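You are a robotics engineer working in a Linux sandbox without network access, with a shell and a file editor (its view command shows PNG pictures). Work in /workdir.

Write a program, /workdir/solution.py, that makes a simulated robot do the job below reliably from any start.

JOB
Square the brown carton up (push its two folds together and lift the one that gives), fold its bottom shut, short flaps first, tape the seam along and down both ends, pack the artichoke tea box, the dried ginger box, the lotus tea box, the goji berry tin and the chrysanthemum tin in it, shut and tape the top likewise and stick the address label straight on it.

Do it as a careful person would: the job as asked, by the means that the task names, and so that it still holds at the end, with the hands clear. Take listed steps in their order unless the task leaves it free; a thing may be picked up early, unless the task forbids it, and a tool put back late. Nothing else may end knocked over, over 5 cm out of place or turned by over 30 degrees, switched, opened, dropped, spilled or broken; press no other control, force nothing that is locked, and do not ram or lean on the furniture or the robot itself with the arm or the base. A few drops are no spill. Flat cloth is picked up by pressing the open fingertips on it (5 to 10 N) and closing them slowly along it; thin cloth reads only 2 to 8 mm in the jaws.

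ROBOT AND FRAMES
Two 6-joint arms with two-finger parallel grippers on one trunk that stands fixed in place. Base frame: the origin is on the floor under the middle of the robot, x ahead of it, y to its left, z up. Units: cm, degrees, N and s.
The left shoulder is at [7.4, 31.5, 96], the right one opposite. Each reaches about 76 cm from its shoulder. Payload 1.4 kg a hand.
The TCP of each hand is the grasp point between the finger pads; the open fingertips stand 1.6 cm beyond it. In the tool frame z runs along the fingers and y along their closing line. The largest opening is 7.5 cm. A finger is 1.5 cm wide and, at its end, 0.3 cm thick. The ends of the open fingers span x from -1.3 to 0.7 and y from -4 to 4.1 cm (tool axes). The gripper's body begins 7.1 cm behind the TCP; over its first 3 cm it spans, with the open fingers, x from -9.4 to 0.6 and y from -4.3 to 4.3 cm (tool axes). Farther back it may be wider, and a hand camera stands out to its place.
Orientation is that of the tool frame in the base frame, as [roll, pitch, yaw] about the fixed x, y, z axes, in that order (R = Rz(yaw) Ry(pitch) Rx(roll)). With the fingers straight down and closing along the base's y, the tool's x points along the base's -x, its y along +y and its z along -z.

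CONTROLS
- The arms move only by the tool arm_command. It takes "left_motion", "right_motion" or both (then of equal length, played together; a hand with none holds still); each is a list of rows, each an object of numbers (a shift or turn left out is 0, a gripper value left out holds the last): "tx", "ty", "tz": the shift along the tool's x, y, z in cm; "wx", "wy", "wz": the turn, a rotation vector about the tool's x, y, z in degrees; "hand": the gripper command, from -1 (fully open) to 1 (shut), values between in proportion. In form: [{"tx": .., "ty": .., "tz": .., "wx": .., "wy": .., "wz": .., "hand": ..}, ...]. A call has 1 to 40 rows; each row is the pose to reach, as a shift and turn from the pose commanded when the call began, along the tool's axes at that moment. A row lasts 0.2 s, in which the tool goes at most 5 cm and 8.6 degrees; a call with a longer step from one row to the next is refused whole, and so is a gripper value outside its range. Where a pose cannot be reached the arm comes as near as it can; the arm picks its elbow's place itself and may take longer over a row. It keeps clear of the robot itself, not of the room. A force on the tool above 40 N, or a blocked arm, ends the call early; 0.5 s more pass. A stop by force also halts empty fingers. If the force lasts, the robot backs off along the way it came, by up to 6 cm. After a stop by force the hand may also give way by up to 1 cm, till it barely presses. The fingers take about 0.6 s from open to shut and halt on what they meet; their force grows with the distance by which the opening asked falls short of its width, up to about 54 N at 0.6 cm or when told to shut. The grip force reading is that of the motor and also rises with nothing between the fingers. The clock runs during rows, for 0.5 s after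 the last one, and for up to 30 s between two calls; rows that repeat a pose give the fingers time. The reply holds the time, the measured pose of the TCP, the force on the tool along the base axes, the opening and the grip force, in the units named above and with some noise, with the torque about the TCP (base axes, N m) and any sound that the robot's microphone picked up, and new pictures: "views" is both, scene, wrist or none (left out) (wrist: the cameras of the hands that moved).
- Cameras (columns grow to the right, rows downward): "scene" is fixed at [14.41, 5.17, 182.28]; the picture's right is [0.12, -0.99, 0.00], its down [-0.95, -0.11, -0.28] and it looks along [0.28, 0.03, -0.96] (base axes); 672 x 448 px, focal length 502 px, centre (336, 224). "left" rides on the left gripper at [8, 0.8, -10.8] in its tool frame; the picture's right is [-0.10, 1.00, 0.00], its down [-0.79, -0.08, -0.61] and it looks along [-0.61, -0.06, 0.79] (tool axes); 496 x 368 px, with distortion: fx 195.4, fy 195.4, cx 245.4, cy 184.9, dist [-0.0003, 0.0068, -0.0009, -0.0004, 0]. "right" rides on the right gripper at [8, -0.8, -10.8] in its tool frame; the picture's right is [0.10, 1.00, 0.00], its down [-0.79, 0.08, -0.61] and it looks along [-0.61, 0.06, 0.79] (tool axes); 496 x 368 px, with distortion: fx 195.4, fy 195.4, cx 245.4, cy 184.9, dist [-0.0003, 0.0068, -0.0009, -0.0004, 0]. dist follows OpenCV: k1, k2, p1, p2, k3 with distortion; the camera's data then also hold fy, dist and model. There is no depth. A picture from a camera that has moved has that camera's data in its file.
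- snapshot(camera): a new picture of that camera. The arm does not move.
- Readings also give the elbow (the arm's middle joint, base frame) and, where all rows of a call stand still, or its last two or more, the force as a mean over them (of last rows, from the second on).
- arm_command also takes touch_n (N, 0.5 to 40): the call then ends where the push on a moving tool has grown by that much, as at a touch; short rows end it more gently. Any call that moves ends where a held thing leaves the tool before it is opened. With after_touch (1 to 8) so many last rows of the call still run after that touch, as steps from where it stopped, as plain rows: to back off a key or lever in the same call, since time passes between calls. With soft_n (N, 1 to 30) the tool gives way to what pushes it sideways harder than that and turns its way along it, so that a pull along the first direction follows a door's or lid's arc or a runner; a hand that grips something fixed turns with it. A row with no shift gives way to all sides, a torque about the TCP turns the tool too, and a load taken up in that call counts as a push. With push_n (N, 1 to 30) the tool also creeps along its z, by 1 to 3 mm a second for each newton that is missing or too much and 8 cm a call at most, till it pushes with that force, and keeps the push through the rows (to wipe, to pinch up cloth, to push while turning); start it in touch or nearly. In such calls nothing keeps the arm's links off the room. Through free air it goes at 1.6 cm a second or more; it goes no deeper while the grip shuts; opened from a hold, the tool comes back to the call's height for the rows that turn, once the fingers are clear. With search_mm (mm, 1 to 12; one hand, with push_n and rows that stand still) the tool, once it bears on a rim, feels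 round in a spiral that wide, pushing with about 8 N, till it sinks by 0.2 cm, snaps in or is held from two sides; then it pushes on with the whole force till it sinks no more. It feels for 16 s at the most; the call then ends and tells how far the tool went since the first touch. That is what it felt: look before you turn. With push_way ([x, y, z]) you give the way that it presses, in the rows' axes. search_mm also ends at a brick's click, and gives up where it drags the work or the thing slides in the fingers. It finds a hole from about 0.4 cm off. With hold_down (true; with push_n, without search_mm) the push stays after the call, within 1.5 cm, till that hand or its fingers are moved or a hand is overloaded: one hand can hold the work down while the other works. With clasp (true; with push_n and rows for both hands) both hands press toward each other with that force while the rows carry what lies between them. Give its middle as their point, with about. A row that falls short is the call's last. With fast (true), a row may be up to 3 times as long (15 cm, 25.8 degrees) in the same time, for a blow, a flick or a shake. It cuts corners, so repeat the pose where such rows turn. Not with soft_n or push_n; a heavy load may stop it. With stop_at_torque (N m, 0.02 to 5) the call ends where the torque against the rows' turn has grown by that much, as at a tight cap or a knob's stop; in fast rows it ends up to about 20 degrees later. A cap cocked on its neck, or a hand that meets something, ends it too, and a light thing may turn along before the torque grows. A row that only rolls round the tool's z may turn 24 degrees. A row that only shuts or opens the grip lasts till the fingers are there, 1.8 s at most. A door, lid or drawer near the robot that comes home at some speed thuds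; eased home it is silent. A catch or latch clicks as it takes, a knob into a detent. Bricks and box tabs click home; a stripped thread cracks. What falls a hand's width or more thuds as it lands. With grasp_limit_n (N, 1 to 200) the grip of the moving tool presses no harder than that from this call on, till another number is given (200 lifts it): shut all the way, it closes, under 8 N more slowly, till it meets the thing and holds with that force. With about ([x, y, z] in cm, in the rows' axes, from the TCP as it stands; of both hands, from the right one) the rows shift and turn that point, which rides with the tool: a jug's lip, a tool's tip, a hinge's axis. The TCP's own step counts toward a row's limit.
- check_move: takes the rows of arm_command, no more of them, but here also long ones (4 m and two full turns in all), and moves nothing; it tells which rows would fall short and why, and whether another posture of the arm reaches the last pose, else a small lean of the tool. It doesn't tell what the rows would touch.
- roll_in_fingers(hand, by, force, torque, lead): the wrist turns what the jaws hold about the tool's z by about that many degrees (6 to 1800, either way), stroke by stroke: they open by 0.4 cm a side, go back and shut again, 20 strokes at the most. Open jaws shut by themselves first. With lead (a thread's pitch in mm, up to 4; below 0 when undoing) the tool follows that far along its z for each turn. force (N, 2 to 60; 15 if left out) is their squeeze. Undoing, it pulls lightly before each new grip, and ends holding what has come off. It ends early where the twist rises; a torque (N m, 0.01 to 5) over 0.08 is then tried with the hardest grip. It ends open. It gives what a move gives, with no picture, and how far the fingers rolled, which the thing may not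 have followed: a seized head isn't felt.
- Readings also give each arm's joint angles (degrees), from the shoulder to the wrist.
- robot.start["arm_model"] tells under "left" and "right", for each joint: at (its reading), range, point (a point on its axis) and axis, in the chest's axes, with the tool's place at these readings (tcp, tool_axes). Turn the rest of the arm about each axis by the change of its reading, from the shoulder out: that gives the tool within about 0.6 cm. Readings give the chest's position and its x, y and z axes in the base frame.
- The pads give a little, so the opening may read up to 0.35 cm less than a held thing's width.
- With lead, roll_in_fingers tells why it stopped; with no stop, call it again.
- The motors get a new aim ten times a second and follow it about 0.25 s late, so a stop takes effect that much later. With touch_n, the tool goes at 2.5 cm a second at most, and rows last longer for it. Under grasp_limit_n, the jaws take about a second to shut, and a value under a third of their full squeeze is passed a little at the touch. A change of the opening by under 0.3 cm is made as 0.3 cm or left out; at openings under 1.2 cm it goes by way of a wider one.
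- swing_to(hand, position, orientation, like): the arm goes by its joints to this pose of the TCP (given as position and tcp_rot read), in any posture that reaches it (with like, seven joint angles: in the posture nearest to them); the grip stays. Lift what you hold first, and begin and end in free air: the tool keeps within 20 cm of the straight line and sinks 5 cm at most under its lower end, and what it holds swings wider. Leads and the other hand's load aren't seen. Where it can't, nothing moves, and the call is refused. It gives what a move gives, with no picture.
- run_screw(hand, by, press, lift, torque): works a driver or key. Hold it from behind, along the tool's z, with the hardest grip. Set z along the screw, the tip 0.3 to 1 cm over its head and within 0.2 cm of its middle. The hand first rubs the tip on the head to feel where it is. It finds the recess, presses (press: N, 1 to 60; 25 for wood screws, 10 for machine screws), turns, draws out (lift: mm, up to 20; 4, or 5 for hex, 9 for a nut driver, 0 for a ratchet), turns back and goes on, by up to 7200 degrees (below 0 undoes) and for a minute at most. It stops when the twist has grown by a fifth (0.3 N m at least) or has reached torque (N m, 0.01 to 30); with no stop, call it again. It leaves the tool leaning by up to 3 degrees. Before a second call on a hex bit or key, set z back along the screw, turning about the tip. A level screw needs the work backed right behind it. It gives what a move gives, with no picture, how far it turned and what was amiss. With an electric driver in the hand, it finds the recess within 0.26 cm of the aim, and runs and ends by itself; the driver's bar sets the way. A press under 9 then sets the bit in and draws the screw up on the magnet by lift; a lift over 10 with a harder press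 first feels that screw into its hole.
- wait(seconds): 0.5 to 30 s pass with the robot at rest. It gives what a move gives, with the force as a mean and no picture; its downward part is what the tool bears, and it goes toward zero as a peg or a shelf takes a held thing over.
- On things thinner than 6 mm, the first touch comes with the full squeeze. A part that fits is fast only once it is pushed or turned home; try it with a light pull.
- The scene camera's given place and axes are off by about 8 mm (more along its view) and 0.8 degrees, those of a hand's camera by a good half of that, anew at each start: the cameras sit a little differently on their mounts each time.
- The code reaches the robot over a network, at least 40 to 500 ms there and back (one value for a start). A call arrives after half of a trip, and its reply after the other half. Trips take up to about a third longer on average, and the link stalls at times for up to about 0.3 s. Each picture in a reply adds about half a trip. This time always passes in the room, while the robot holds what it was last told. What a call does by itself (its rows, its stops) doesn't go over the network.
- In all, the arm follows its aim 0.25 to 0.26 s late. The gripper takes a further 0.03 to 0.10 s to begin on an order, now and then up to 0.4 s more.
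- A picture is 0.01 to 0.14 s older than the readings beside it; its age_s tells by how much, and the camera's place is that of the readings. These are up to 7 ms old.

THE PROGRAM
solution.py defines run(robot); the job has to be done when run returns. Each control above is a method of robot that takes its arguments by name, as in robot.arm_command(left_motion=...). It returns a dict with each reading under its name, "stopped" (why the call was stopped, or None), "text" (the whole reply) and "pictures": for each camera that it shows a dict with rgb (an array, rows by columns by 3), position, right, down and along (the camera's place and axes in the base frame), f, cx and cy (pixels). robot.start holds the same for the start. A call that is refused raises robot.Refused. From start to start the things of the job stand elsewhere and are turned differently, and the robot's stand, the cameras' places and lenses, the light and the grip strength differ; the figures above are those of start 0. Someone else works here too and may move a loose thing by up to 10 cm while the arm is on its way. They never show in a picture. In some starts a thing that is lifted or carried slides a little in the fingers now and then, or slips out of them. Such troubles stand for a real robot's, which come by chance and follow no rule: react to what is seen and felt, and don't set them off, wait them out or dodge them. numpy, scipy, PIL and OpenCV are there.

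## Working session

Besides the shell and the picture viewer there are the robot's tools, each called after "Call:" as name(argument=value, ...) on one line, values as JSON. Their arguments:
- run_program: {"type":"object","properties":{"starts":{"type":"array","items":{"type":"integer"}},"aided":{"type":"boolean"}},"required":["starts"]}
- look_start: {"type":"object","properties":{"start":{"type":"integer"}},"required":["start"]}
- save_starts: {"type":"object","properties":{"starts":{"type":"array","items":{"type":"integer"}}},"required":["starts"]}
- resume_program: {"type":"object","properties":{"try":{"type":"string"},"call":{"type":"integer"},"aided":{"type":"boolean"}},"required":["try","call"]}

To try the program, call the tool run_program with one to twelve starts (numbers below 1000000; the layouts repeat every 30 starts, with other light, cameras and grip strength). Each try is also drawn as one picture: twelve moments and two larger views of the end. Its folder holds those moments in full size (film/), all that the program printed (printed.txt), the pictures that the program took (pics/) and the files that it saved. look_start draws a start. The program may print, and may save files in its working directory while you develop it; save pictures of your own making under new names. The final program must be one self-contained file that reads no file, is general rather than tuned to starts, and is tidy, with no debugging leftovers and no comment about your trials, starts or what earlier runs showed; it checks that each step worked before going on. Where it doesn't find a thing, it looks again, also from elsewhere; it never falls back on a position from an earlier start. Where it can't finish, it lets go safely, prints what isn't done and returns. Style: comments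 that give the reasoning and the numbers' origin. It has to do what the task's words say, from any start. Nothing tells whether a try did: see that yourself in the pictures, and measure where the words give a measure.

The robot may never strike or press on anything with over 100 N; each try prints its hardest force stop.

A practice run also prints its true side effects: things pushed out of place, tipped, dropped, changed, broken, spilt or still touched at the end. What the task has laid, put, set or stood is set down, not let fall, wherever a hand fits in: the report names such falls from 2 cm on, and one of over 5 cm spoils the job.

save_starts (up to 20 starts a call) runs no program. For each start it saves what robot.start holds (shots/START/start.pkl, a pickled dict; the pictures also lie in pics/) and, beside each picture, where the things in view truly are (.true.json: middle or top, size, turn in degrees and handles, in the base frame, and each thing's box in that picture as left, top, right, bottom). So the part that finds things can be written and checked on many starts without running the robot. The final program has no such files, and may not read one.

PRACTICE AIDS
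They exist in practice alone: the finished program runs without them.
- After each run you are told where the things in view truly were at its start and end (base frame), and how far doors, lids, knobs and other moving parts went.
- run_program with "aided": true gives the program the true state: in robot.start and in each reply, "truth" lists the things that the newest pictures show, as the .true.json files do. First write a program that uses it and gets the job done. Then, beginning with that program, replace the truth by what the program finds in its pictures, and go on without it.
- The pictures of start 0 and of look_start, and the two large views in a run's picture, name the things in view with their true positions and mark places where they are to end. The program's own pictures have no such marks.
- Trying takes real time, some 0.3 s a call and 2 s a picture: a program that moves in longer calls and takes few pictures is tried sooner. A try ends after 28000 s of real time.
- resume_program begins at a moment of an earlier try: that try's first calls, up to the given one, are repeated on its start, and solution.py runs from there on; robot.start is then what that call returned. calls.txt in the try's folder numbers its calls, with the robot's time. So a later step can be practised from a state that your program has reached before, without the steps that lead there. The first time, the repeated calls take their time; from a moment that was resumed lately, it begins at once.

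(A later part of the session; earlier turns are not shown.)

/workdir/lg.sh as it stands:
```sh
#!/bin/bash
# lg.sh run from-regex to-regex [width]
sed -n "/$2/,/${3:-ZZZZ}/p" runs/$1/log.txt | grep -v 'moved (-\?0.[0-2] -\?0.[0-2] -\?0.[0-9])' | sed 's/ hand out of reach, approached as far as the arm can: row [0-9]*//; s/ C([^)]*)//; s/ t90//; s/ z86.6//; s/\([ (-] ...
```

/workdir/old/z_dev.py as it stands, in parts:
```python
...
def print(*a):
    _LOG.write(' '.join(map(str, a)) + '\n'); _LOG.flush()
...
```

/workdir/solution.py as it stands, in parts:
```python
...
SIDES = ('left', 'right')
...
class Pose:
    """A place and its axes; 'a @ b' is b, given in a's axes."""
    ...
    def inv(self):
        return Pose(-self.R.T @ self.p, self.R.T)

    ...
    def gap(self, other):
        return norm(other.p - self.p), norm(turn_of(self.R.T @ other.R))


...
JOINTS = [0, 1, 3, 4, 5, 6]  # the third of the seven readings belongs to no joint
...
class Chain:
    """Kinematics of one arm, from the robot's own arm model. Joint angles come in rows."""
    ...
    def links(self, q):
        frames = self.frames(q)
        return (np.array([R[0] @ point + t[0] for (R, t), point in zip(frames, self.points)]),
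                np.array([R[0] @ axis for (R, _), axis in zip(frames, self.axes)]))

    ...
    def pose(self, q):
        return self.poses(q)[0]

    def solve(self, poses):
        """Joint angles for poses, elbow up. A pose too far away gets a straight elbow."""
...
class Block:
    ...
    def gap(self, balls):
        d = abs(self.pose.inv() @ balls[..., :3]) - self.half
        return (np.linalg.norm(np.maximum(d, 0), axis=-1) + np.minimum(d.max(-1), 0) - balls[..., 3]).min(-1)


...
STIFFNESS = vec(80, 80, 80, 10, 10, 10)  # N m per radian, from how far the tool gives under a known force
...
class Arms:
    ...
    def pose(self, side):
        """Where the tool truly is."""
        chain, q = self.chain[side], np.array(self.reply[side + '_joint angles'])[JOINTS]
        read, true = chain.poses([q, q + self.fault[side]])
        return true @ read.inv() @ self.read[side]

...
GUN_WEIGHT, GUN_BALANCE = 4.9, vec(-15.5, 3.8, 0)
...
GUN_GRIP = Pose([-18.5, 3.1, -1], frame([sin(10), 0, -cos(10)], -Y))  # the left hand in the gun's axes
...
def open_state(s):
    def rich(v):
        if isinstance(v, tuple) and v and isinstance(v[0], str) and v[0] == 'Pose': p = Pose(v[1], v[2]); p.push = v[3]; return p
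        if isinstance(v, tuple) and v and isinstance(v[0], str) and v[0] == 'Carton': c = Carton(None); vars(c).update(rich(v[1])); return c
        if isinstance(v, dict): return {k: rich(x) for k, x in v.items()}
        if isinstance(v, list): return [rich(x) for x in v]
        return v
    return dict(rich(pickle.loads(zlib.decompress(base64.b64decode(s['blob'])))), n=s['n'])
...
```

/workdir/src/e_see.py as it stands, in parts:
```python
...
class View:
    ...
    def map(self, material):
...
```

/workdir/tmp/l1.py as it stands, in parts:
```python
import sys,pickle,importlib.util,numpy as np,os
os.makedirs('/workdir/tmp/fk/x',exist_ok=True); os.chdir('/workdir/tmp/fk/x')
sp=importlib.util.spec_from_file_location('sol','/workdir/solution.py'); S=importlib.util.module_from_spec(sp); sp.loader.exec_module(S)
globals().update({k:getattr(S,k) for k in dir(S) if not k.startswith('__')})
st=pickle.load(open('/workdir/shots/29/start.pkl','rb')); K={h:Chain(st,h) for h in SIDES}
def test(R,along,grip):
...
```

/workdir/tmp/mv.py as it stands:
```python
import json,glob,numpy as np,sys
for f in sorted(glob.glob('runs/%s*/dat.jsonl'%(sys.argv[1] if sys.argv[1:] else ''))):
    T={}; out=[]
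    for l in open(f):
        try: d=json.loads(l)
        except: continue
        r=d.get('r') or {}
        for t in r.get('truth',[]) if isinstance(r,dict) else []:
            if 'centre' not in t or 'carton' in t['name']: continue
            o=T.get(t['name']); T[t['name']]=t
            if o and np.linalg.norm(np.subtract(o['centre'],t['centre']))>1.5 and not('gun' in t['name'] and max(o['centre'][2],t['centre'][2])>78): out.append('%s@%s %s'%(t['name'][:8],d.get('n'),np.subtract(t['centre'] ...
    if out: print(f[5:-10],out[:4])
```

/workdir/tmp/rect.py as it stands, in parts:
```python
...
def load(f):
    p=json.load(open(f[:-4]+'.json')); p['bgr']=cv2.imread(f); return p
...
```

```bash
cd /workdir && cat > tmp/pics.py <<'E'
"""pics.py RUN N1 N2 ... -> file names of the pictures taken at those calls"""
import sys,json,glob
run=sys.argv[1]; D=[json.loads(l) for l in open('/workdir/runs/%s/dat.jsonl'%run)]
P=[d for d in D if 'pic' in d]; F=sorted(glob.glob('/workdir/runs/%s/pics/*.png'%run))
F=[f for f in F if not f.split('/')[-1].startswith('000_')]
m={d['n']:f for d,f in zip(P,F)}
for a in sys.argv[2:]:
    if '-' in a: lo,hi=map(int,a.split('-')); print(*[f for n,f in m.items() if lo<=n<=hi])
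    else: print(m[int(a)])
E
ls runs/029_start0/pics | head -8; python3 tmp/pics.py 029_start0 175-177; cat tmp/mo.py; grep -h "^tape " runs/029_start{18,24}/log.txt; python3 tmp/mo.py tmp/a.png 3 1 $(python3 tmp/pics.py 029_start0 176-177 188-189 224-225)
```

```text
000_left.json
000_left.png
000_right.json
000_right.png
000_scene.json
000_scene.png
003_scene.json
003_scene.png
/workdir/runs/029_start0/pics/199_scene.png /workdir/runs/029_start0/pics/200_left.png /workdir/runs/029_start0/pics/201_right.png
import cv2, numpy as np, sys, os
# usage: mo.py out cols scale files...
out,cols,sc=sys.argv[1],int(sys.argv[2]),float(sys.argv[3])
ims=[]
for f in sys.argv[4:]:
    im=cv2.imread(f); 
    ims.append((im,os.path.basename(f)[:-4]))
h=int(max(i.shape[0] for i,_ in ims)*sc); w=int(max(i.shape[1] for i,_ in ims)*sc)
rows=(len(ims)+cols-1)//cols
M=np.zeros((rows*h,cols*w,3),np.uint8)
for k,(im,n) in enumerate(ims):
    im=cv2.resize(im,None,fx=sc,fy=sc,interpolation=cv2.INTER_AREA if sc<1 else cv2.INTER_CUBIC)[:h,:w]
    cv2.putText(im,n,(3,13),0,0.45,(0,255,255),1,cv2.LINE_AA)
    M[k//cols*h:k//cols*h+im.shape[0],k%cols*w:k%cols*w+im.shape[1]]=im
cv2.imwrite(out,M)
tape 0000009999000000999990 000000 000000
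tape 9999999999999999999999 970940 872996
tape 9999999999999999899999 941951 999899
tape 7899999999989999999999 922921 999999
tape ?9999999999?9999999999 931921 999999
tape 8889999999978999999999 961971 999699
tape 8999889999989998889888 932831 998778
```

View /workdir/tmp/a.png

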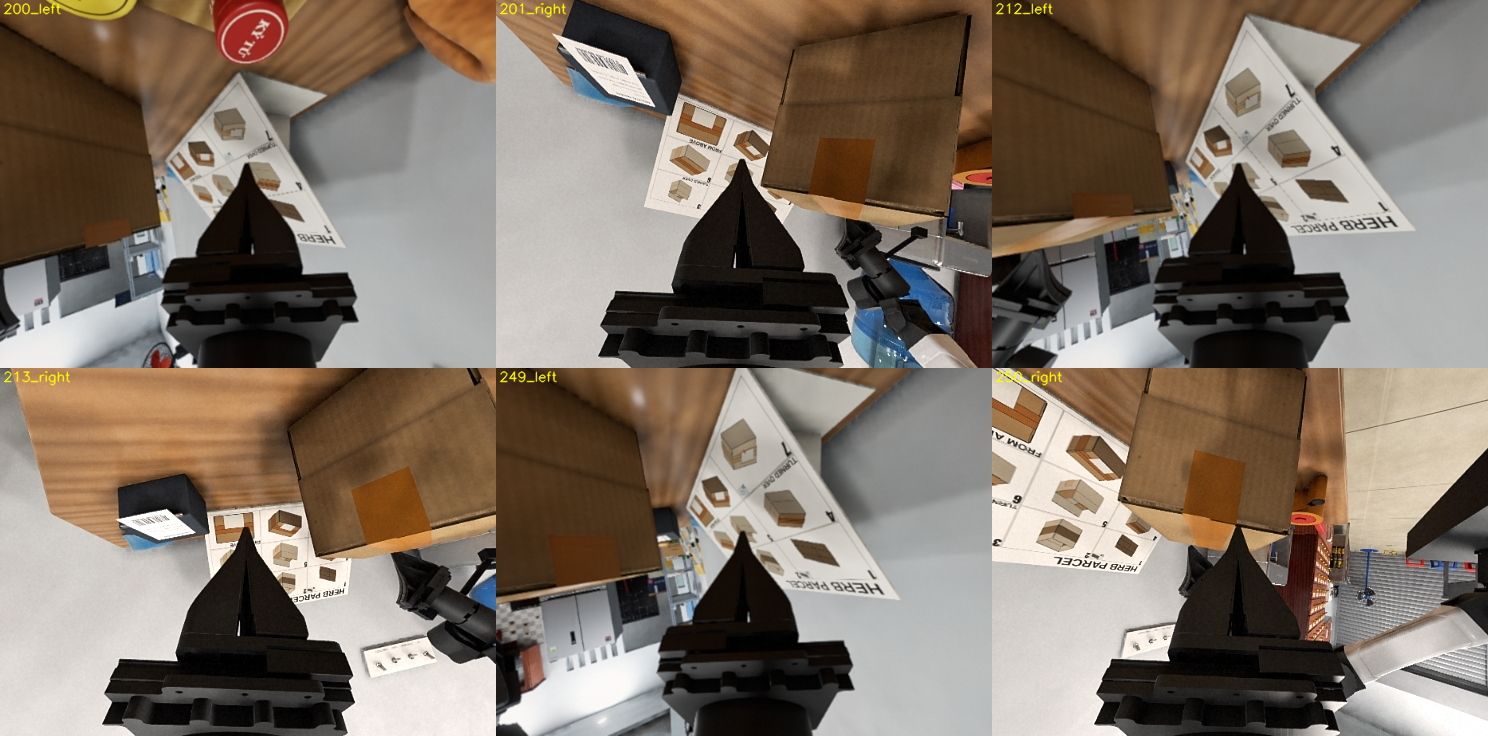

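```bash
cd /workdir && cat > tmp/t1.py <<'E'
import json,sys
run=sys.argv[1]
for d in map(json.loads,open('/workdir/runs/%s/dat.jsonl'%run)):
    if 'r' in d and d['n'] in map(int,sys.argv[2:]):
        r=d['r']; print(d['n'],d['control'],r.get('left_position'),r.get('left_tcp_rot'),r.get('left_wrist_force'))
        for t in r.get('truth',[]):
            if 'gun' in t['name'] or t['name']=='brown carton' or 'tape' in t['name']: print('   ',{k:v for k,v in t.items() if k not in('box',)})
E
python3 tmp/t1.py 029_start0 164 165 166 213 214 | cut -c1-330; cat tmp/crop.py | head -5; python3 tmp/pics.py 029_start0 166 214
```

```text
164 arm_command [62.44, 20.17, 104.27] [-96.5, 35.8, -140.4] [7.8, 2.9, -3.5]
    {'name': 'brown carton', 'centre': [39.8, 7.4, 86.6], 'size': [22.0, 10.1, 0.4], 'yaw': -129.0, 'tilt': 90, 'foot_top_z': [81.6, 91.7]}
    {'name': 'red tape gun', 'centre': [58.6, 18.0, 102.7], 'size': [30.7, 12.5, 5.8], 'yaw': -129.0, 'tilt': 91, 'foot_top_z': [88.2, 117.3], 'handles': [[63.8, 24.5, 107.2]]}
165 arm_command [62.85, 20.57, 100.78] [-96.3, 33.5, -140.2] [1.6, 1.8, -2.6]
    {'name': 'brown carton', 'centre': [39.8, 7.4, 86.6], 'size': [22.0, 10.1, 0.4], 'yaw': -129.0, 'tilt': 90, 'foot_top_z': [81.6, 91.7]}
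    {'name': 'red tape gun', 'centre': [58.9, 18.4, 99.5], 'size': [30.7, 12.5, 5.8], 'yaw': -129.0, 'tilt': 91, 'foot_top_z': [85.3, 113.7], 'handles': [[64.3, 25.0, 103.7]]}
166 snapshot None None None
    {'name': 'brown carton', 'centre': [39.8, 7.4, 86.6], 'size': [22.0, 10.1, 0.4], 'yaw': -129.0, 'tilt': 90, 'foot_top_z': [81.6, 91.7]}
    {'name': 'red tape gun', 'centre': [58.9, 18.4, 99.5], 'size': [30.7, 12.5, 5.8], 'yaw': -129.0, 'tilt': 91, 'foot_top_z': [85.3, 113.7], 'handles': [[64.3, 25.0, 103.7]]}
213 arm_command [62.7, 20.07, 100.83] [-96.5, 34.5, -140.0] [-2.2, 1.0, -4.0]
    {'name': 'brown carton', 'centre': [39.7, 7.3, 86.6], 'size': [22.0, 10.1, 0.4], 'yaw': -129.0, 'tilt': 90, 'foot_top_z': [81.6, 91.7]}
    {'name': 'red tape gun', 'centre': [59.0, 18.0, 99.6], 'size': [30.7, 12.5, 5.8], 'yaw': -129.0, 'tilt': 91, 'foot_top_z': [85.2, 114.0], 'handles': [[64.3, 24.5, 103.9]]}
214 snapshot None None None
    {'name': 'brown carton', 'centre': [39.7, 7.3, 86.6], 'size': [22.0, 10.1, 0.4], 'yaw': -129.0, 'tilt': 90, 'foot_top_z': [81.6, 91.7]}
    {'name': 'red tape gun', 'centre': [59.0, 18.0, 99.6], 'size': [30.7, 12.5, 5.8], 'yaw': -129.0, 'tilt': 91, 'foot_top_z': [85.2, 114.0], 'handles': [[64.3, 24.5, 103.9]]}
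import cv2,numpy as np,sys,glob,os
# crop.py run cols scale x0 y0 w h [filter]
run,cols,sc=sys.argv[1],int(sys.argv[2]),float(sys.argv[3]); x0,y0,w,h=map(int,sys.argv[4:8]); flt=sys.argv[8] if len(sys.argv)>8 else 'scene'
fs=sorted(glob.glob('/workdir/runs/%s/pics/*%s*.png'%(run,flt))); sl=sys.argv[9] if len(sys.argv)>9 else ':'; fs=eval('fs[%s]'%sl) if ':' in sl else [fs[i] for i in eval('[%s]'%sl)]
ims=[]
/workdir/runs/029_start0/pics/189_scene.png
/workdir/runs/029_start0/pics/238_scene.png
```

```bash
cd /workdir && python3 tmp/pics.py 029_start0 128-129 137-139; python3 - <<'E'
import cv2,numpy as np
a=cv2.imread('/workdir/shots/29/pics/000_scene.png'); b=cv2.imread('/workdir/runs/029_start0/pics/189_scene.png')
import subprocess
f=subprocess.check_output('python3 /workdir/tmp/pics.py 029_start0 129 139',shell=True,text=True).split()
c=cv2.imread(f[0]); d=cv2.imread(f[1])
R=lambda im,s:cv2.resize(im,None,fx=s,fy=s,interpolation=cv2.INTER_CUBIC)
M=np.zeros((560,1490,3),np.uint8); M[:552,:744]=R(c,1.5); M[:552,744:1488]=R(d,1.5); cv2.imwrite('/workdir/tmp/a.png',M)
E
```

```text
/workdir/runs/029_start0/pics/148_scene.png /workdir/runs/029_start0/pics/149_left.png
/workdir/runs/029_start0/pics/158_scene.png /workdir/runs/029_start0/pics/159_left.png /workdir/runs/029_start0/pics/160_right.png
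```

View /workdir/tmp/a.png

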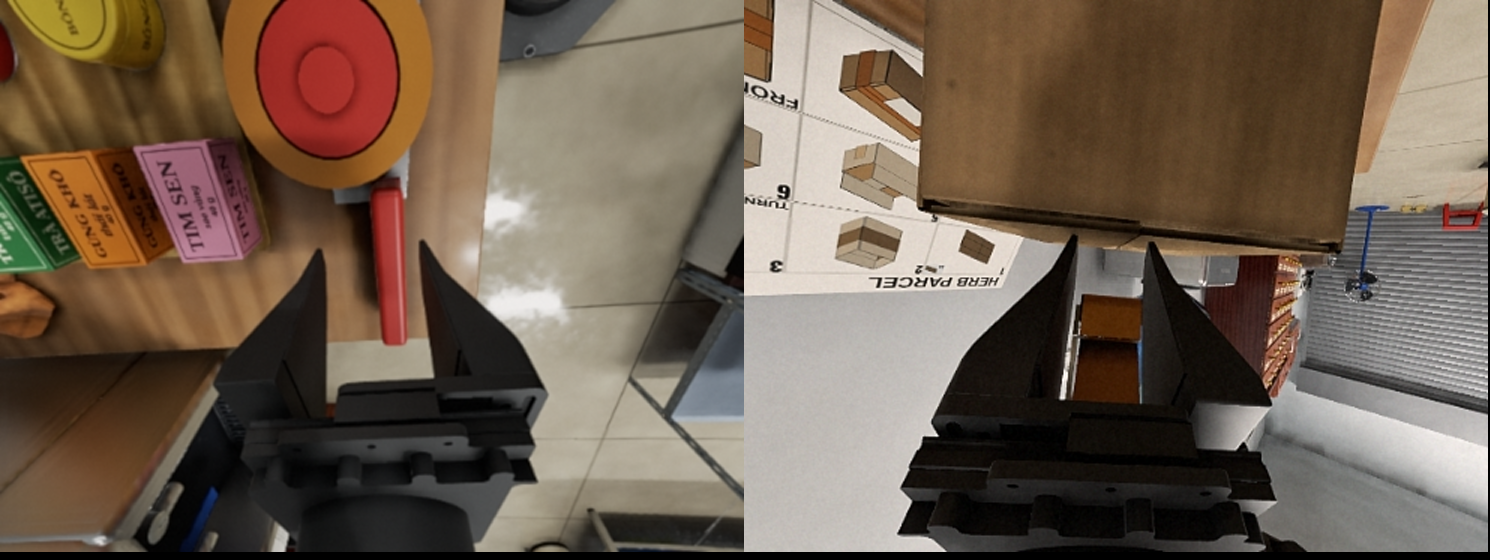

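```bash
cd /workdir && for s in 2 7 18 17; do echo "---- $s"; ./lg.sh 029_start$s "== 4" "GAVE" 200 | sed 's/ lbf=[0-9]*//; s/ rbf=[0-9]*//; s/ sh[0-9]* f\[90,90,90,90\]//' | grep -v "heard: rip\(, rip\)*$" | head -$((s==17?16:14)); done
```

```text
---- 2
== 4 taping the bottom: call 116, clock 199, cpu 22.7
119  see tape g q0.94/175  (28.4 15.8 76.9 -88.1) D(1.0 -.9 .0 -1.9)
   >> 123 stopped in row 18 (left hand): the arm was blocked; the commanded pose is now the measured one
   >> 124 stopped in row 5 (left hand): the arm was blocked; the commanded pose is now the measured one
   >> 125 stopped in row 2 (left hand): the arm was blocked; the commanded pose is now the measured one
   >> 126 stopped in row 5 (left hand): the arm was blocked; the commanded pose is now the measured one
   >> 127 stopped in row 1 (left hand): the arm was blocked; the commanded pose is now the measured one
TROUBLE an arm cannot get where it has to go
   >> 130 stopped in row 7 (left hand): the arm was blocked; the commanded pose is now the measured one
142  see carton q0.74/349  (45.6 3.6 -35.8) D(1.2 -.9 -2.2) bbf=53 fbf=53
place view ease 5.2
place view ease 6.2
146  see carton q0.73/447  (45.5 3.7 -35.6) sh88 f[53,90,90,90] D(1.3 -.9 -2.4) bbf=53 fbf=53
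149  see tape g q0.93/186  (28.3 16.0 76.9 -91.0) D(1.1 -.9 .0 -2.0)
---- 7
== 4 taping the bottom: call 126, clock 218, cpu 25.3
129  see tape g q0.91/153  (21.6 15.8 76.9 -94.6) D(.7 .3 .0 -.4)
136  see carton q0.87/165  (43.5 2.3 -33.9) D(.5 .6 .9) 
139  see tape g q0.84/101  slid(.1 .1 .1 -.3 -.6 1.0)
140 tack |l(-.2 -.1 -.5) |r(.3 .2 .5) w3.18 D(.5 .6 1.0)  (-.4 2.1 1.5)
   >> 142  heard: snap
146  see carton q0.82/236  (43.5 2.4 -32.7) D(.6 .5 -.3) 
   >> 147  right (row 9: joint 4 at its end (1 is at the shoulder); short by .4 cm and 5.0 degrees)
   >> 148  right (row 1: joint 4 at its end (1 is at the shoulder); short by .7 cm and 1.0 degrees)
   >> 149  right (row 3: joint 4 at its end (1 is at the shoulder); short by .4 cm and 3.0 degrees)
155  see carton q0.69/195  (43.3 2.2 -33.6) D(.7 .8 .6) 
158  see tape g q0.83/85  slid(.2 .0 .1 -.8 -.1 .8)
   >> 160  left (row 12: the arm would meet the other arm; short by 1.8 cm and .0 degrees)
TROUBLE an arm was held up
---- 18
== 4 taping the bottom: call 116, clock 196, cpu 22.5
119  see tape g q0.84/152  (39.5 14.9 76.9 -81.4) D(-5.7 3.7 .0 -28.6)
122  see tape g q0.97/147 1/2 (34.5 18.4 76.9 -110.9) D(-.7 .2 .0 .9)
125  see tape g q0.95/159  (34.5 18.4 76.9 -110.7) D(-.6 .2 .0 .7)
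132  see carton q0.89/154  (47.1 1.1 -39.9) D(-1.0 .1 1.9) 
135  see tape g q0.78/99  slid(.3 .0 0 -.3 .9 .6)
136 tack |l(-.1 .1 .3) w2.19 |r(.2 .2 .4) w3.20 D(-1.0 .1 1.9)  (.1 2.3 2.2)
   >> 138  heard: snap
142  see carton q0.80/204  (47.0 1.2 -38.6) D(-.7 .1 .6) 
   >> 143  right (row 9: joint 4 at its end (1 is at the shoulder); short by .4 cm and 3.0 degrees)
   >> 144  right (row 1: joint 4 at its end (1 is at the shoulder); short by .9 cm and 2.0 degrees)
   >> 145  right (row 2: joint 4 at its end (1 is at the shoulder); short by .5 cm and 1.0 degrees)
   >> 146  right (row 1: joint 4 at its end (1 is at the shoulder); short by .4 cm and 2.0 degrees)
153  see carton q0.81/175  (47.0 1.2 -38.3) D(-.7 .1 .3) 
---- 17
== 4 taping the bottom: call 129, clock 208, cpu 26.5
132  see tape g q0.92/169  (27.5 12.9 76.9 -96.7) D(-.4 .1 .0 -1.3)
   >> 136 stopped in row 17 (left hand): the arm was blocked; the commanded pose is now the measured one
   >> 138 stopped in row 1 (left hand): the arm was blocked; the commanded pose is now the measured one
144  see carton q0.65/146  (43.1 3.2 -31.7) D(-.1 -.2 1.7) bbf=64 fbf=61
147  see tape g q0.74/99  slid(-.1 .1 .3 .1 1.3 .4)
148 tack |l(.2 .1 1.2) w2.19 |r(.7 1.6 2.6) w3.23 D(-.1 -.4 .8) bbf=84 fbf=58 (.9 2.2 3.0)
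154  see carton q0.68/164  (42.8 3.1 -32.6) sh87 f[90,90,51,90] D(-.2 -.2 .6) bbf=53 fbf=50
TROUBLE the tape does not hold the flaps
167  see carton q0.75/321  (42.7 3.1 -32.5) sh87 f[90,90,52,90] D(-.1 -.2 .5) bbf=53 fbf=50
171  see carton q0.39/259 1/2 (39.8 5.2 -31.0) sh88 f[90,90,52,90] D(3.5 -.4 -1.0) bbf=53 fbf=50
TROUBLE the carton is not as expected
179  see carton q0.75/322 2/3 (42.7 3.1 -32.6) sh88 f[90,90,52,90] D(-.1 -.2 .6) bbf=53 fbf=50
183  see carton q0.42/212 0/2 (42.9 2.9 -34.5) sh88 f[90,90,52,90] D(-.4 -.1 2.5) bbf=53 fbf=50
TROUBLE the carton is not as expected
GAVE UP the carton is not as expected clock 303
```

```bash
cd /workdir && python3 tmp/mv.py 029; cat > tmp/t2.py <<'E'
import json,sys
run,h=sys.argv[1:3]
for d in map(json.loads,open('/workdir/runs/%s/dat.jsonl'%run)):
    if 'r' in d and int(sys.argv[3])<=d['n']<=int(sys.argv[4]) and d['control']!='snapshot':
        r=d['r']; f=lambda v:'('+' '.join('%.0f'%x for x in v)+')'
        print(d['n'],d['control'][:3],'%.0f'%r['clock'],*[x for s in h.split(',') for x in (f(r[s+'_position']),'q'+f(r[s+'_joint angles'][:2]+r[s+'_joint angles'][3:]),'F'+f(r[s+'_wrist_force']),'M%.1f'%max(map(abs,r[s+'_ft_torque'])))])
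E
python3 tmp/t2.py 029_start2 left 121 131;  python3 tmp/t2.py 029_start17 left,right 135 141; python3 tmp/t2.py 029_start0 left 132 133; python3 tmp/t2.py 029_start7 right 143 160; python3 tmp/mo.py tmp/a.png 2 1 $(python3 tmp/pics.py 029_start2 128 140) $(python3 tmp/pics.py 029_start17 142 152)
```

```text
029_start18 ['red tape@117 [-1.   1.2  0. ]']
121 arm 210 (32 34 76) q(-24 24 135 19 81 66) F(-1 -0 1) M0.1
122 arm 212 (32 34 84) q(-23 9 129 40 82 66) F(-0 0 -5) M0.3
123 arm 217 (48 5 117) q(25 -2 101 -2 75 11) F(-0 -0 -2) M0.1
124 arm 219 (48 5 118) q(25 -1 97 2 75 10) F(0 -1 -2) M0.1
125 arm 221 (49 4 119) q(25 -1 100 -6 75 12) F(0 0 -2) M0.2
126 arm 223 (49 4 121) q(25 -1 95 -1 75 11) F(0 0 -3) M0.2
127 arm 225 (49 4 119) q(25 -1 100 -6 75 11) F(0 -1 -2) M0.2
128 arm 226 (48 4 124) q(25 -2 94 -6 75 12) F(-4 1 -9) M0.2
130 arm 230 (48 5 131) q(25 0 78 8 74 11) F(0 0 -3) M0.1
131 arm 233 (48 5 131) q(25 0 78 8 74 11) F(-0 -0 -4) M0.1
135 arm 220 (33 31 85) q(-14 11 126 44 85 68) F(0 1 -6) M0.3 (39 -5 93) q(30 2 130 -4 67 -20) F(0 0 11) M0.1
136 arm 225 (45 6 115) q(29 -8 108 3 87 14) F(0 -0 -2) M0.2 (40 -4 95) q(30 1 129 -7 66 -20) F(0 -1 2) M0.2
137 arm 227 (45 6 120) q(29 -9 102 2 87 14) F(4 -0 -3) M0.1 (40 -4 95) q(30 1 129 -7 66 -20) F(-0 -0 3) M0.1
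138 arm 228 (45 6 117) q(29 -9 107 -1 87 14) F(-1 -0 -2) M0.2 (41 -4 96) q(30 1 129 -8 66 -20) F(0 -1 0) M0.1
139 arm 230 (45 6 123) q(29 -10 102 -2 86 14) F(1 0 -5) M0.1 (40 -4 96) q(30 1 129 -8 66 -20) F(-0 -1 2) M0.1
140 arm 231 (45 5 121) q(29 -10 106 -6 87 16) F(4 -1 -1) M0.2 (40 -4 96) q(30 1 129 -8 66 -20) F(1 -0 2) M0.0
141 swi 232 (45 6 119) q(29 -10 107 -2 87 15) F(0 0 -3) M0.1 (40 -4 96) q(30 1 129 -8 66 -20) F(1 0 2) M0.1
132 arm 192 (37 39 84) q(-26 27 106 53 84 65) F(-1 -1 -7) M0.3
133 arm 197 (49 5 116) q(24 1 98 1 74 14) F(-2 1 -6) M0.1
143 arm 254 (39 -5 98) q(31 -2 123 6 71 -11) F(4 2 0) M0.0
147 arm 259 (45 -8 96) q(16 44 56 87 39 -96) F(-7 0 -2) M0.1
148 arm 260 (45 -8 96) q(16 44 56 87 39 -97) F(-6 -0 -2) M0.1
149 arm 261 (45 -8 95) q(15 44 58 87 37 -101) F(-8 -0 -2) M0.1
150 arm 262 (45 -8 95) q(15 44 58 87 36 -102) F(4 1 1) M0.0
151 arm 264 (45 -8 95) q(15 44 58 87 36 -102) F(3 1 0) M0.1
152 swi 265 (45 -8 95) q(15 44 58 87 36 -102) F(0 0 0) M0.0
159 arm 272 (45 -9 93) q(14 46 62 85 34 -104) F(-6 0 8) M0.1
160 arm 276 (45 -9 93) q(13 46 62 85 34 -104) F(-1 -0 11) M0.1Traceback (most recent call last):
  File "/workdir/tmp/pics.py", line 9, in <module>
    else: print(m[int(a)])
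                ~^^^^^^^^
KeyError: 128
```

View /workdir/tmp/a.png

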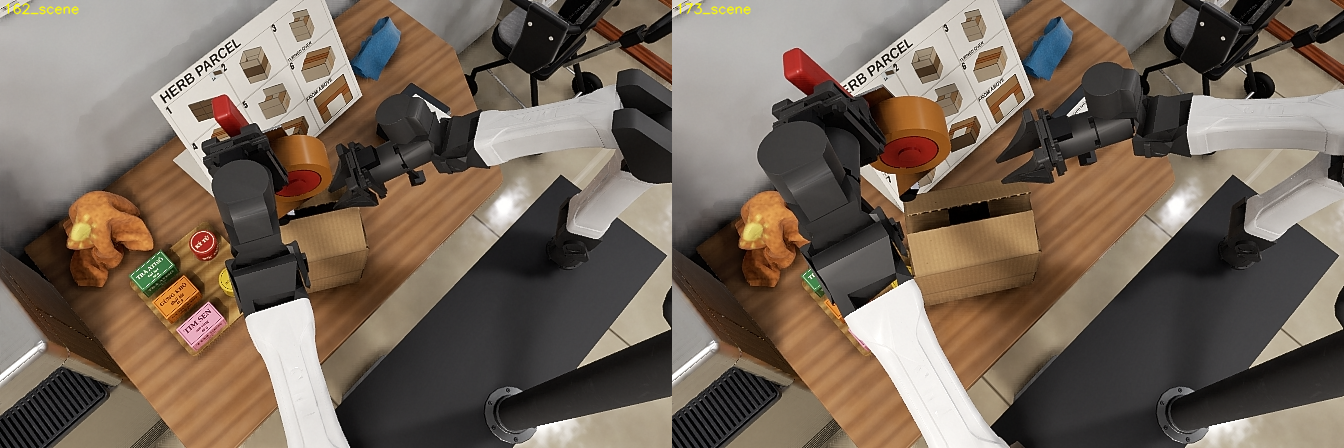

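```bash
cd /workdir && grep -E "^ *(12[2-8])\b" runs/029_start2/calls.txt | cut -c1-200; ls runs/029_start2; cat > tmp/sol.py <<'E'
import sys,pickle,importlib.util,numpy as np,os,json
os.makedirs('/workdir/tmp/fk/x',exist_ok=True); os.chdir('/workdir/tmp/fk/x')
sp=importlib.util.spec_from_file_location('sol','/workdir/solution.py'); S=importlib.util.module_from_spec(sp); sp.loader.exec_module(S)
globals().update({k:getattr(S,k) for k in dir(S) if not k.startswith('__')})
np.set_printoptions(precision=1)
st=pickle.load(open('/workdir/shots/29/start.pkl','rb')); K={h:Chain(st,h) for h in SIDES}
def dat(run): return [json.loads(l) for l in open('/workdir/runs/%s/dat.jsonl'%run)]
def state(run,step): return open_state([d for d in dat(run) if d.get('step')==step][-1]['state'])
def replies(run): return {d['n']:d['r'] for d in dat(run) if 'r' in d}
def rd(r,s): return Pose(r[s+'_position'],Rotation.from_euler('xyz',r[s+'_tcp_rot'],degrees=True).as_matrix())
def qq(r,s): return np.array(r[s+'_joint angles'])[JOINTS]
E
cat > tmp/t3.py <<'E'
exec(open('/workdir/tmp/sol.py').read())
for run,ns in (('029_start2',range(123,129)),('029_start17',range(136,142)),('029_start0',[133])):
    R=replies(run)
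    for n in ns: r=R[n]; print(run,n,'%.1f'%r['clock'],np.array(r['left_position']),qq(r,'left'),r['left_ft_torque'])
q=qq(R[133],'left'); ch=K['left']; now=ch.pose(q); at=GUN_GRIP.inv()@GUN_BALANCE; P,A=ch.links(q)
b=np.degrees(np.cross(A,(now@at-P)/100)@(4.9*Z)/STIFFNESS); print(b,now.gap(ch.pose(q+b)))
for s in (0,2,7,17,18,24):
    d=state('029_start%d'%s,4); a=d['arms']; print(s,a['aim']['right'].gap(a['read']['right']),K['right'].solve([a['aim']['right']])[0]-K['right'].solve([a['read']['right']])[0], a['fault']['left'],a['fault']['right'])
E
python3 tmp/t3.py
```

```text
122 211.5 s arm_command
123 216.9 s arm_command
124 219.2 s arm_command
125 220.9 s arm_command
126 223.2 s arm_command
127 224.7 s arm_command
128 226.5 s arm_command
calls.txt
dat.jsonl
film
film.png
log.txt
pics
printed.txt
solution.py
029_start2 123 216.9 [ 48.3   4.9 116.6] [ 24.9  -1.5 101.3  -1.9  75.3  10.7] [-0.04, -0.07, 0.04]
029_start2 124 219.2 [ 48.3   4.9 118. ] [24.9 -0.9 96.9  2.5 75.3 10.2] [0.13, -0.01, 0.01]
029_start2 125 220.9 [ 48.7   4.4 119.1] [ 25.   -1.2 100.   -5.9  75.   11.5] [0.16, 0.1, -0.01]
029_start2 126 223.2 [ 48.8   4.4 120.7] [24.9 -0.6 95.2 -1.  74.8 11.1] [0.08, -0.19, 0.01]
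029_start2 127 224.7 [ 48.6   4.3 119.1] [25.1 -1.2 99.9 -5.6 74.9 11.1] [0.17, 0.09, -0.01]
029_start2 128 226.5 [ 48.4   4.3 124.5] [25.2 -2.  94.5 -6.2 74.8 11.5] [0.08, -0.17, 0.03]
029_start17 136 224.9 [ 45.1   6.  115.1] [ 29.2  -8.5 107.6   2.6  87.2  14. ] [0.19, 0.02, 0.01]
029_start17 137 226.6 [ 45.2   5.8 120. ] [ 29.4  -9.1 102.3   2.5  87.3  13.9] [0.13, -0.08, -0.05]
029_start17 138 228.1 [ 45.2   5.7 117.3] [ 29.3  -9.2 107.4  -1.   86.7  14.2] [0.18, 0.1, 0.0]
029_start17 139 229.8 [ 45.3   5.7 122.8] [ 29.1  -9.6 101.6  -1.8  86.5  14.5] [0.11, -0.12, 0.02]
029_start17 140 230.8 [ 45.3   5.4 121.1] [ 29.3 -10.1 106.2  -6.1  86.6  15.5] [0.16, -0.01, 0.04]
029_start17 141 231.8 [ 45.1   5.5 118.8] [ 29.4  -9.8 106.7  -2.   86.7  15. ] [0.11, -0.12, -0.02]
029_start0 133 196.8 [ 49.3   4.8 116.2] [23.8  1.3 97.9  0.8 74.3 14.4] [0.1, -0.04, 0.0]
[ 0.  -1.6 -1.6 -5.8 -0.3  0.8] (5.011692844645565, 8.873985798103377)
0 (8.903800735044358, 17.43994789114463) [-0.2  3.3  3.  11.1  0.8 -0. ] [-0.3 -0.7  0.3  0.6 -1.8 -3.1] [-0.7 -0.7 -0.2  0.4 -1.3 -2.4]
2 (8.792356029593527, 17.076606398387547) [-0.   3.5  3.2 10.3  1.4  0.1] [-2.4  1.2 -1.   7.3  0.2 -0.6] [ 2.1 -1.2 -0.2 -0.6  0.3  2. ]
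7 (8.59898173263596, 16.65960052035096) [ 0.   3.4  3.1 10.1  1.6 -0. ] [-0.2 -0.2 -0.   4.  -0.8 -0.1] [-1.2 -1.  -0.   3.1 -2.6 -4.8]
17 (8.487052539834961, 16.835212947450884) [ 0.2  3.2  3.  10.4  2.6  0.1] [-2.6  1.   0.3  2.  -2.9 -1. ] [-0.5  0.4 -1.1  1.7 -0.9  2. ]
18 (8.813844448592011, 17.149683463707028) [-0.   3.6  3.1 10.3  1.7  0.1] [ 1.1 -0.8  0.3 -1.   1.7  3.7] [-0.6 -0.4 -0.8  1.  -0.2 -1.2]
24 (8.994250033156655, 17.585793191900816) [ 0.   3.5  2.9 11.1  1.5  0.1] [ 0.9 -0.5 -0.4  2.3  0.4  0.8] [-1.2 -0.4 -0.1  2.8 -0.4 -1.4]
```

```bash
cd /workdir && for s in 0 21; do grep -A12 -E "^== 5|== lay" runs/026_start$s/log.txt | cut -c1-170 | head -14; done; grep -n -A32 "def lay_down" runs/026_start0/solution.py | grep -E "clasp|force" | head; grep -A8 "^def clasping" runs/026_start0/solution.py; python3 - <<'E'
import json
for d in map(json.loads,open('/workdir/runs/028_start21/dat.jsonl')):
    if 'r' in d and 156<=d['n']<=162 and d['control']!='snapshot':
        r=d['r']; t=[t for t in r.get('truth',[]) if t['name']=='brown carton']
        print(d['n'],r['left_position'],r['left_wrist_force'],r['right_position'],r['right_wrist_force'],t and (t[0]['centre'],t[0]['tilt']))
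E
python3 tmp/t2.py 029_start17 left 155 166
```

```text
== 5 laying it on its side: call 133, clock 200, cpu 4.3
place (51.1 -1.5 -15.0) ease 2.2
137  see (44.1 4.5 -41.0) moved (0.0 0.0 0.0) z86.6 t90 
138 clasp |l(-0.0 -0.0 -0.1) w6.48 |r(-0.2 -0.0 0.2) w6.51 C(39.0 9.6 86.7) y-43 t90 
139 lay1 |l(-0.2 0.0 -0.4) w6.48 |r(-0.2 -0.1 -0.5) w6.51 C(39.1 9.5 87.0) y-44 t90 
140 lay2 |l(-0.3 0.3 -0.4) w6.48 |r(0.1 0.8 0.4) w6.52 C(40.0 6.1 92.5) y-31 t111 
141 lay3 |l(-0.1 0.1 -0.4) w6.48 |r(0.1 0.8 0.7) w6.51 C(41.0 2.1 94.9) y-15 t139 
142 lay4 |l(-0.0 0.2 0.3) w6.48 |r(0.2 0.8 1.1) w6.51 C(41.2 2.1 94.1) y-16 t139 
143 lay5 |l(0.0 0.4 0.3) w6.48 |r(-0.8 0.4 0.9) w6.51 C(43.3 1.5 93.3) y-15 t144 
144 lay6 |l(0.2 0.2 0.3) w6.48 |r(-0.4 1.1 0.9) w6.52 C(47.8 0.6 90.7) y-18 t174 
145 lay7 |l(-0.2 0.1 -0.1) w6.50 |r(-0.1 1.6 1.7) w6.50 C(49.0 0.4 90.0) y-12 t178 
TROUBLE carton tilt 180
== 5 laying it on its side: call 153, clock 230, cpu 5.3
place (48.2 0.0 -14.9) ease 2.1
157  see (42.6 5.8 -40.0) moved (0.0 0.0 0.0) z86.6 t90 
158 clasp |l(0.1 0.1 0.3) w6.48 |r(-0.4 0.3 0.3) w6.48 C(38.0 10.8 86.7) y-45 t90 
159 lay1 |l(0.1 0.0 -0.1) w6.48 |r(-0.4 0.4 -0.1) w6.48 C(38.2 10.7 87.1) y-47 t90 
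160 lay2 |l(0.4 0.2 0.0) w6.51 |r(-0.6 1.0 0.2) w6.48 C(37.5 7.5 90.8) y-31 t100 
161 lay3 |l(0.2 -0.3 0.2) w6.48 |r(-0.2 1.0 0.6) w6.48 C(37.4 2.7 89.1) y-10 t93 
162 lay4 |l(0.3 -0.2 1.3) w6.51 |r(-0.2 0.9 1.2) w6.48 C(37.7 2.6 88.1) y-10 t90 
163 lay5 |l(0.7 -0.3 2.6) w6.48 |r(-0.1 0.8 1.3) w6.53 C(40.7 1.7 87.6) y-10 t91 
164 lay6 |l(1.1 -1.0 4.5) w6.48 |r(0.9 0.8 1.5) w6.53 C(43.6 0.4 86.6) y-7 t92 
165 lay7 |l(1.2 -0.9 6.7) w6.48 |r(0.9 1.3 3.6) w6.53 C(45.7 -0.1 86.8) y-7 t92 
TROUBLE carton tilt 90
1058-        arms.travel(opening=dict(left=6.5, right=6.5), **{s: laying_down(start, end)[0] @ clasping(s, off=2.5) for s in SIDES})
1061-        arms.move(**{s: [way[0] @ clasping(s, off=0.5), way[0] @ clasping(s, 2), way[0] @ clasping(s, 9)] for s in SIDES}, speed=4, rest=2)
1062-        show(self, 'clasp')  #D
1064-            arms.move(**{s: way[k] @ clasping(s, 9) for s in SIDES}, speed=7, spin=25); show(self, 'lay%d' % k)  #D
1066-            arms.move(**{s: [point @ clasping(s, 9) for point in way[1:]] for s in SIDES}, speed=7, spin=25)
1067-        arms.move(**{s: [way[-1] @ clasping(s), way[-1] @ clasping(s, off=2.5)] for s in SIDES}, speed=5)
1085-        force = dict.fromkeys(SIDES, 4.0)
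def clasping(side, force=0, off=0):
    """An open hand flat against an end wall, seen from the point midway between the hands."""
    sign, swing = (1, 15) if side == 'left' else (-1, 45)
    back = vec(-cos(swing), 0, sin(swing))
    R = frame(-sign * Y * cos(60) - back * sin(60), np.cross(back, Y))
    return tips(sign * (LONG / 2 + CARD + 0.5 + off) * Y, R, -sign * force * Y)


CLASP_BACK, CLASP_UP = 9, 12.5  # the clasp lies this far from the far wall and over the table
156 [47.49, 18.92, 85.45] [9.0, 7.8, -1.0] [30.64, 0.58, 87.65] [-9.0, -8.7, 3.3] ([38.0, 11.3, 87.0], 90)
157 [47.36, 18.94, 86.48] [8.7, 7.2, -2.4] [30.68, 0.93, 88.86] [-6.8, -7.3, -2.8] ([38.1, 11.1, 87.6], 90)
159 [43.83, 17.57, 89.98] [8.0, 9.2, -3.0] [32.21, -4.0, 93.13] [-5.6, -7.6, 0.5] ([37.2, 7.4, 91.3], 101)
161 [36.58, 11.96, 94.09] [3.7, -0.2, -1.3] [36.4, -6.06, 95.59] [-4.3, -0.4, -1.2] ([37.6, 9.4, 86.6], 90)
156 arm 255 (49 12 135) q(14 10 48 34 71 17) F(-4 0 -8) M0.2
157 arm 258 (49 12 135) q(14 10 47 35 71 17) F(-1 1 -5) M0.1
158 arm 262 (33 31 84) q(-13 12 126 43 86 68) F(1 0 -2) M0.3
159 arm 264 (33 31 77) q(-14 25 131 25 85 68) F(0 0 1) M0.1
160 arm 265 (33 31 76) q(-14 25 131 24 85 68) F(2 2 2) M0.4
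161 arm 267 (33 31 76) q(-14 25 131 24 85 68) F(0 0 1) M0.0
162 arm 269 (33 31 85) q(-14 11 125 45 85 68) F(1 1 -2) M0.1
163 arm 273 (27 36 102) q(-21 -20 112 72 73 -54) F(1 -0 -1) M0.1
164 arm 274 (27 36 102) q(-21 -20 112 72 73 -54) F(-0 -1 -0) M0.0
```

```bash
cd /workdir && ./lg.sh 029_start0 "== 5" "GAVE" 150 | head -19; grep -h -E " (pinch|hang|down) " runs/029_start{0,2}/log.txt | cut -c1-100 | head -6; python3 - <<'E'
import json
for d in map(json.loads,open('/workdir/runs/029_start0/dat.jsonl')):
    if 'r' in d and 231<=d['n']<=246 and d['control']!='snapshot':
        r=d['r']; t=[t for t in r.get('truth',[]) if t['name']=='brown carton']
        print(d['n'],r['left_position'][2],r['right_position'][2],t and (t[0]['centre'],t[0]['tilt'],t[0]['yaw']))
E
python3 - <<'E'
import cv2,numpy as np,subprocess
f=subprocess.check_output('python3 /workdir/tmp/pics.py 029_start0 228-246',shell=True,text=True).split()
sc=[cv2.resize(cv2.imread(x)[90:350,170:470],None,fx=1.25,fy=1.25,interpolation=cv2.INTER_CUBIC) for x in f if 'scene' in x][:8]
cv2.imwrite('/workdir/tmp/a.png',np.vstack([np.hstack(sc[:4]),np.hstack(sc[4:8])]))
E
```

```text
== 5 laying it on its side: call 226, clock 371, cpu 40.9
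place (52.3 -3.3 -15.6) ease 2.6
230  see carton q0.72/383  (45.5 2.1 -38.9) sh88 f[90,90,90,90] D(-.2 .0 -.1) 
231 clasp |l(.4 1.1 -.1) |r(-.3 1.0 .9) D(-.1 1.1 -2.1) 
233 lay1 |l(.3 1.0 -.7) |r(-.3 1.2 .6) D(-.1 .8 -3.1) 
235 lay2 |l(-.3 .2 -1.3) |r(.2 .7 .4) D(1.8 .1 11.9) t103 
237 lay3 |l(-.6 -.1 -1.1) |r(0 .5 .4) D(5.0 -.5 27.9) t115 
239 lay4 |l(-.8 -.1 -.5) |r(.1 .8 1.0) D(4.7 -.1 30.9) t111 
241 lay5 |l(-.9 -.2 -.7) |r(1.0 1.2 1.0) D(7.6 1.6 35.9) t115 
243 lay6 |l(-1.0 -.3 -.5) |r(1.5 1.5 1.6) D(10.2 3.0 38.9) t120 
245 lay7 |l(-1.0 .1 -.6) |r(1.0 1.8 3.0) D(12.5 4.4 36.9) t123 
249  see carton q0.40/326 4/5 (59.9 -2.1 -1.5) sh87 f[0,-3,6,-4] D(-10.7 .3 -.5) t121 
TROUBLE the carton is not as expected
   >> 252  right (row 7: joint 4 at its end (1 is at the shoulder); short by .5 cm and .0 degrees)
258  see carton q0.48/244 1/5 (49.2 -1.9 -2.2) sh87 f[4,-2,10,2] D(-11.4 .5 .2) 
== 6 standing it upright: call 259, clock 414, cpu 51.4
place (42.7 6.5 -35.9) ease 3.0
263  see carton q0.44/282 1/2 (49.2 -1.8 -2.1) sh87 f[6,-1,11,6] D(-11.4 .4 .1) 
266 pinch |r(-.1 -.2 -.5) D(-8.4 .9 .1) 
56 pinch |r(0.2 0.0 0.7) w0.27 D(-0.1 0.0 -0.4) t4 bbf=-23
57 hang |r(-0.1 -0.1 -0.2) w0.27 D(-18.7 11.9 -22.4) t74 bbf=-12
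58 down |r(-1.0 0.3 0.8) w0.27 D(-10.7 8.6 -22.4) t90 
266 pinch |r(-0.1 -0.2 -0.5) D(-8.4 0.9 0.1) t90 
280 pinch |r(-0.1 -0.2 -0.4) D(-8.4 1.0 -1.2) t90 
294 pinch |r(0.1 0.0 -0.0) D(-8.6 1.0 -0.3) t90 
231 85.46 87.75 ([40.6, 8.3, 87.1], 90, -131.0)
232 86.36 88.92 ([40.5, 8.2, 87.6], 90, -132.0)
234 89.44 93.22 ([40.4, 4.8, 91.4], 103, -117.0)
236 92.01 94.19 ([41.7, 0.3, 93.1], 115, -101.0)
238 91.06 93.22 ([41.6, 0.4, 92.4], 111, -98.0)
240 89.89 92.28 ([44.8, -0.7, 92.2], 115, -93.0)
242 88.5 91.2 ([47.7, -1.7, 92.1], 120, -90.0)
244 86.38 90.59 ([50.4, -1.8, 92.4], 123, -92.0)
246 87.11 87.69 ([49.1, -1.5, 92.5], 121, -92.0)
```

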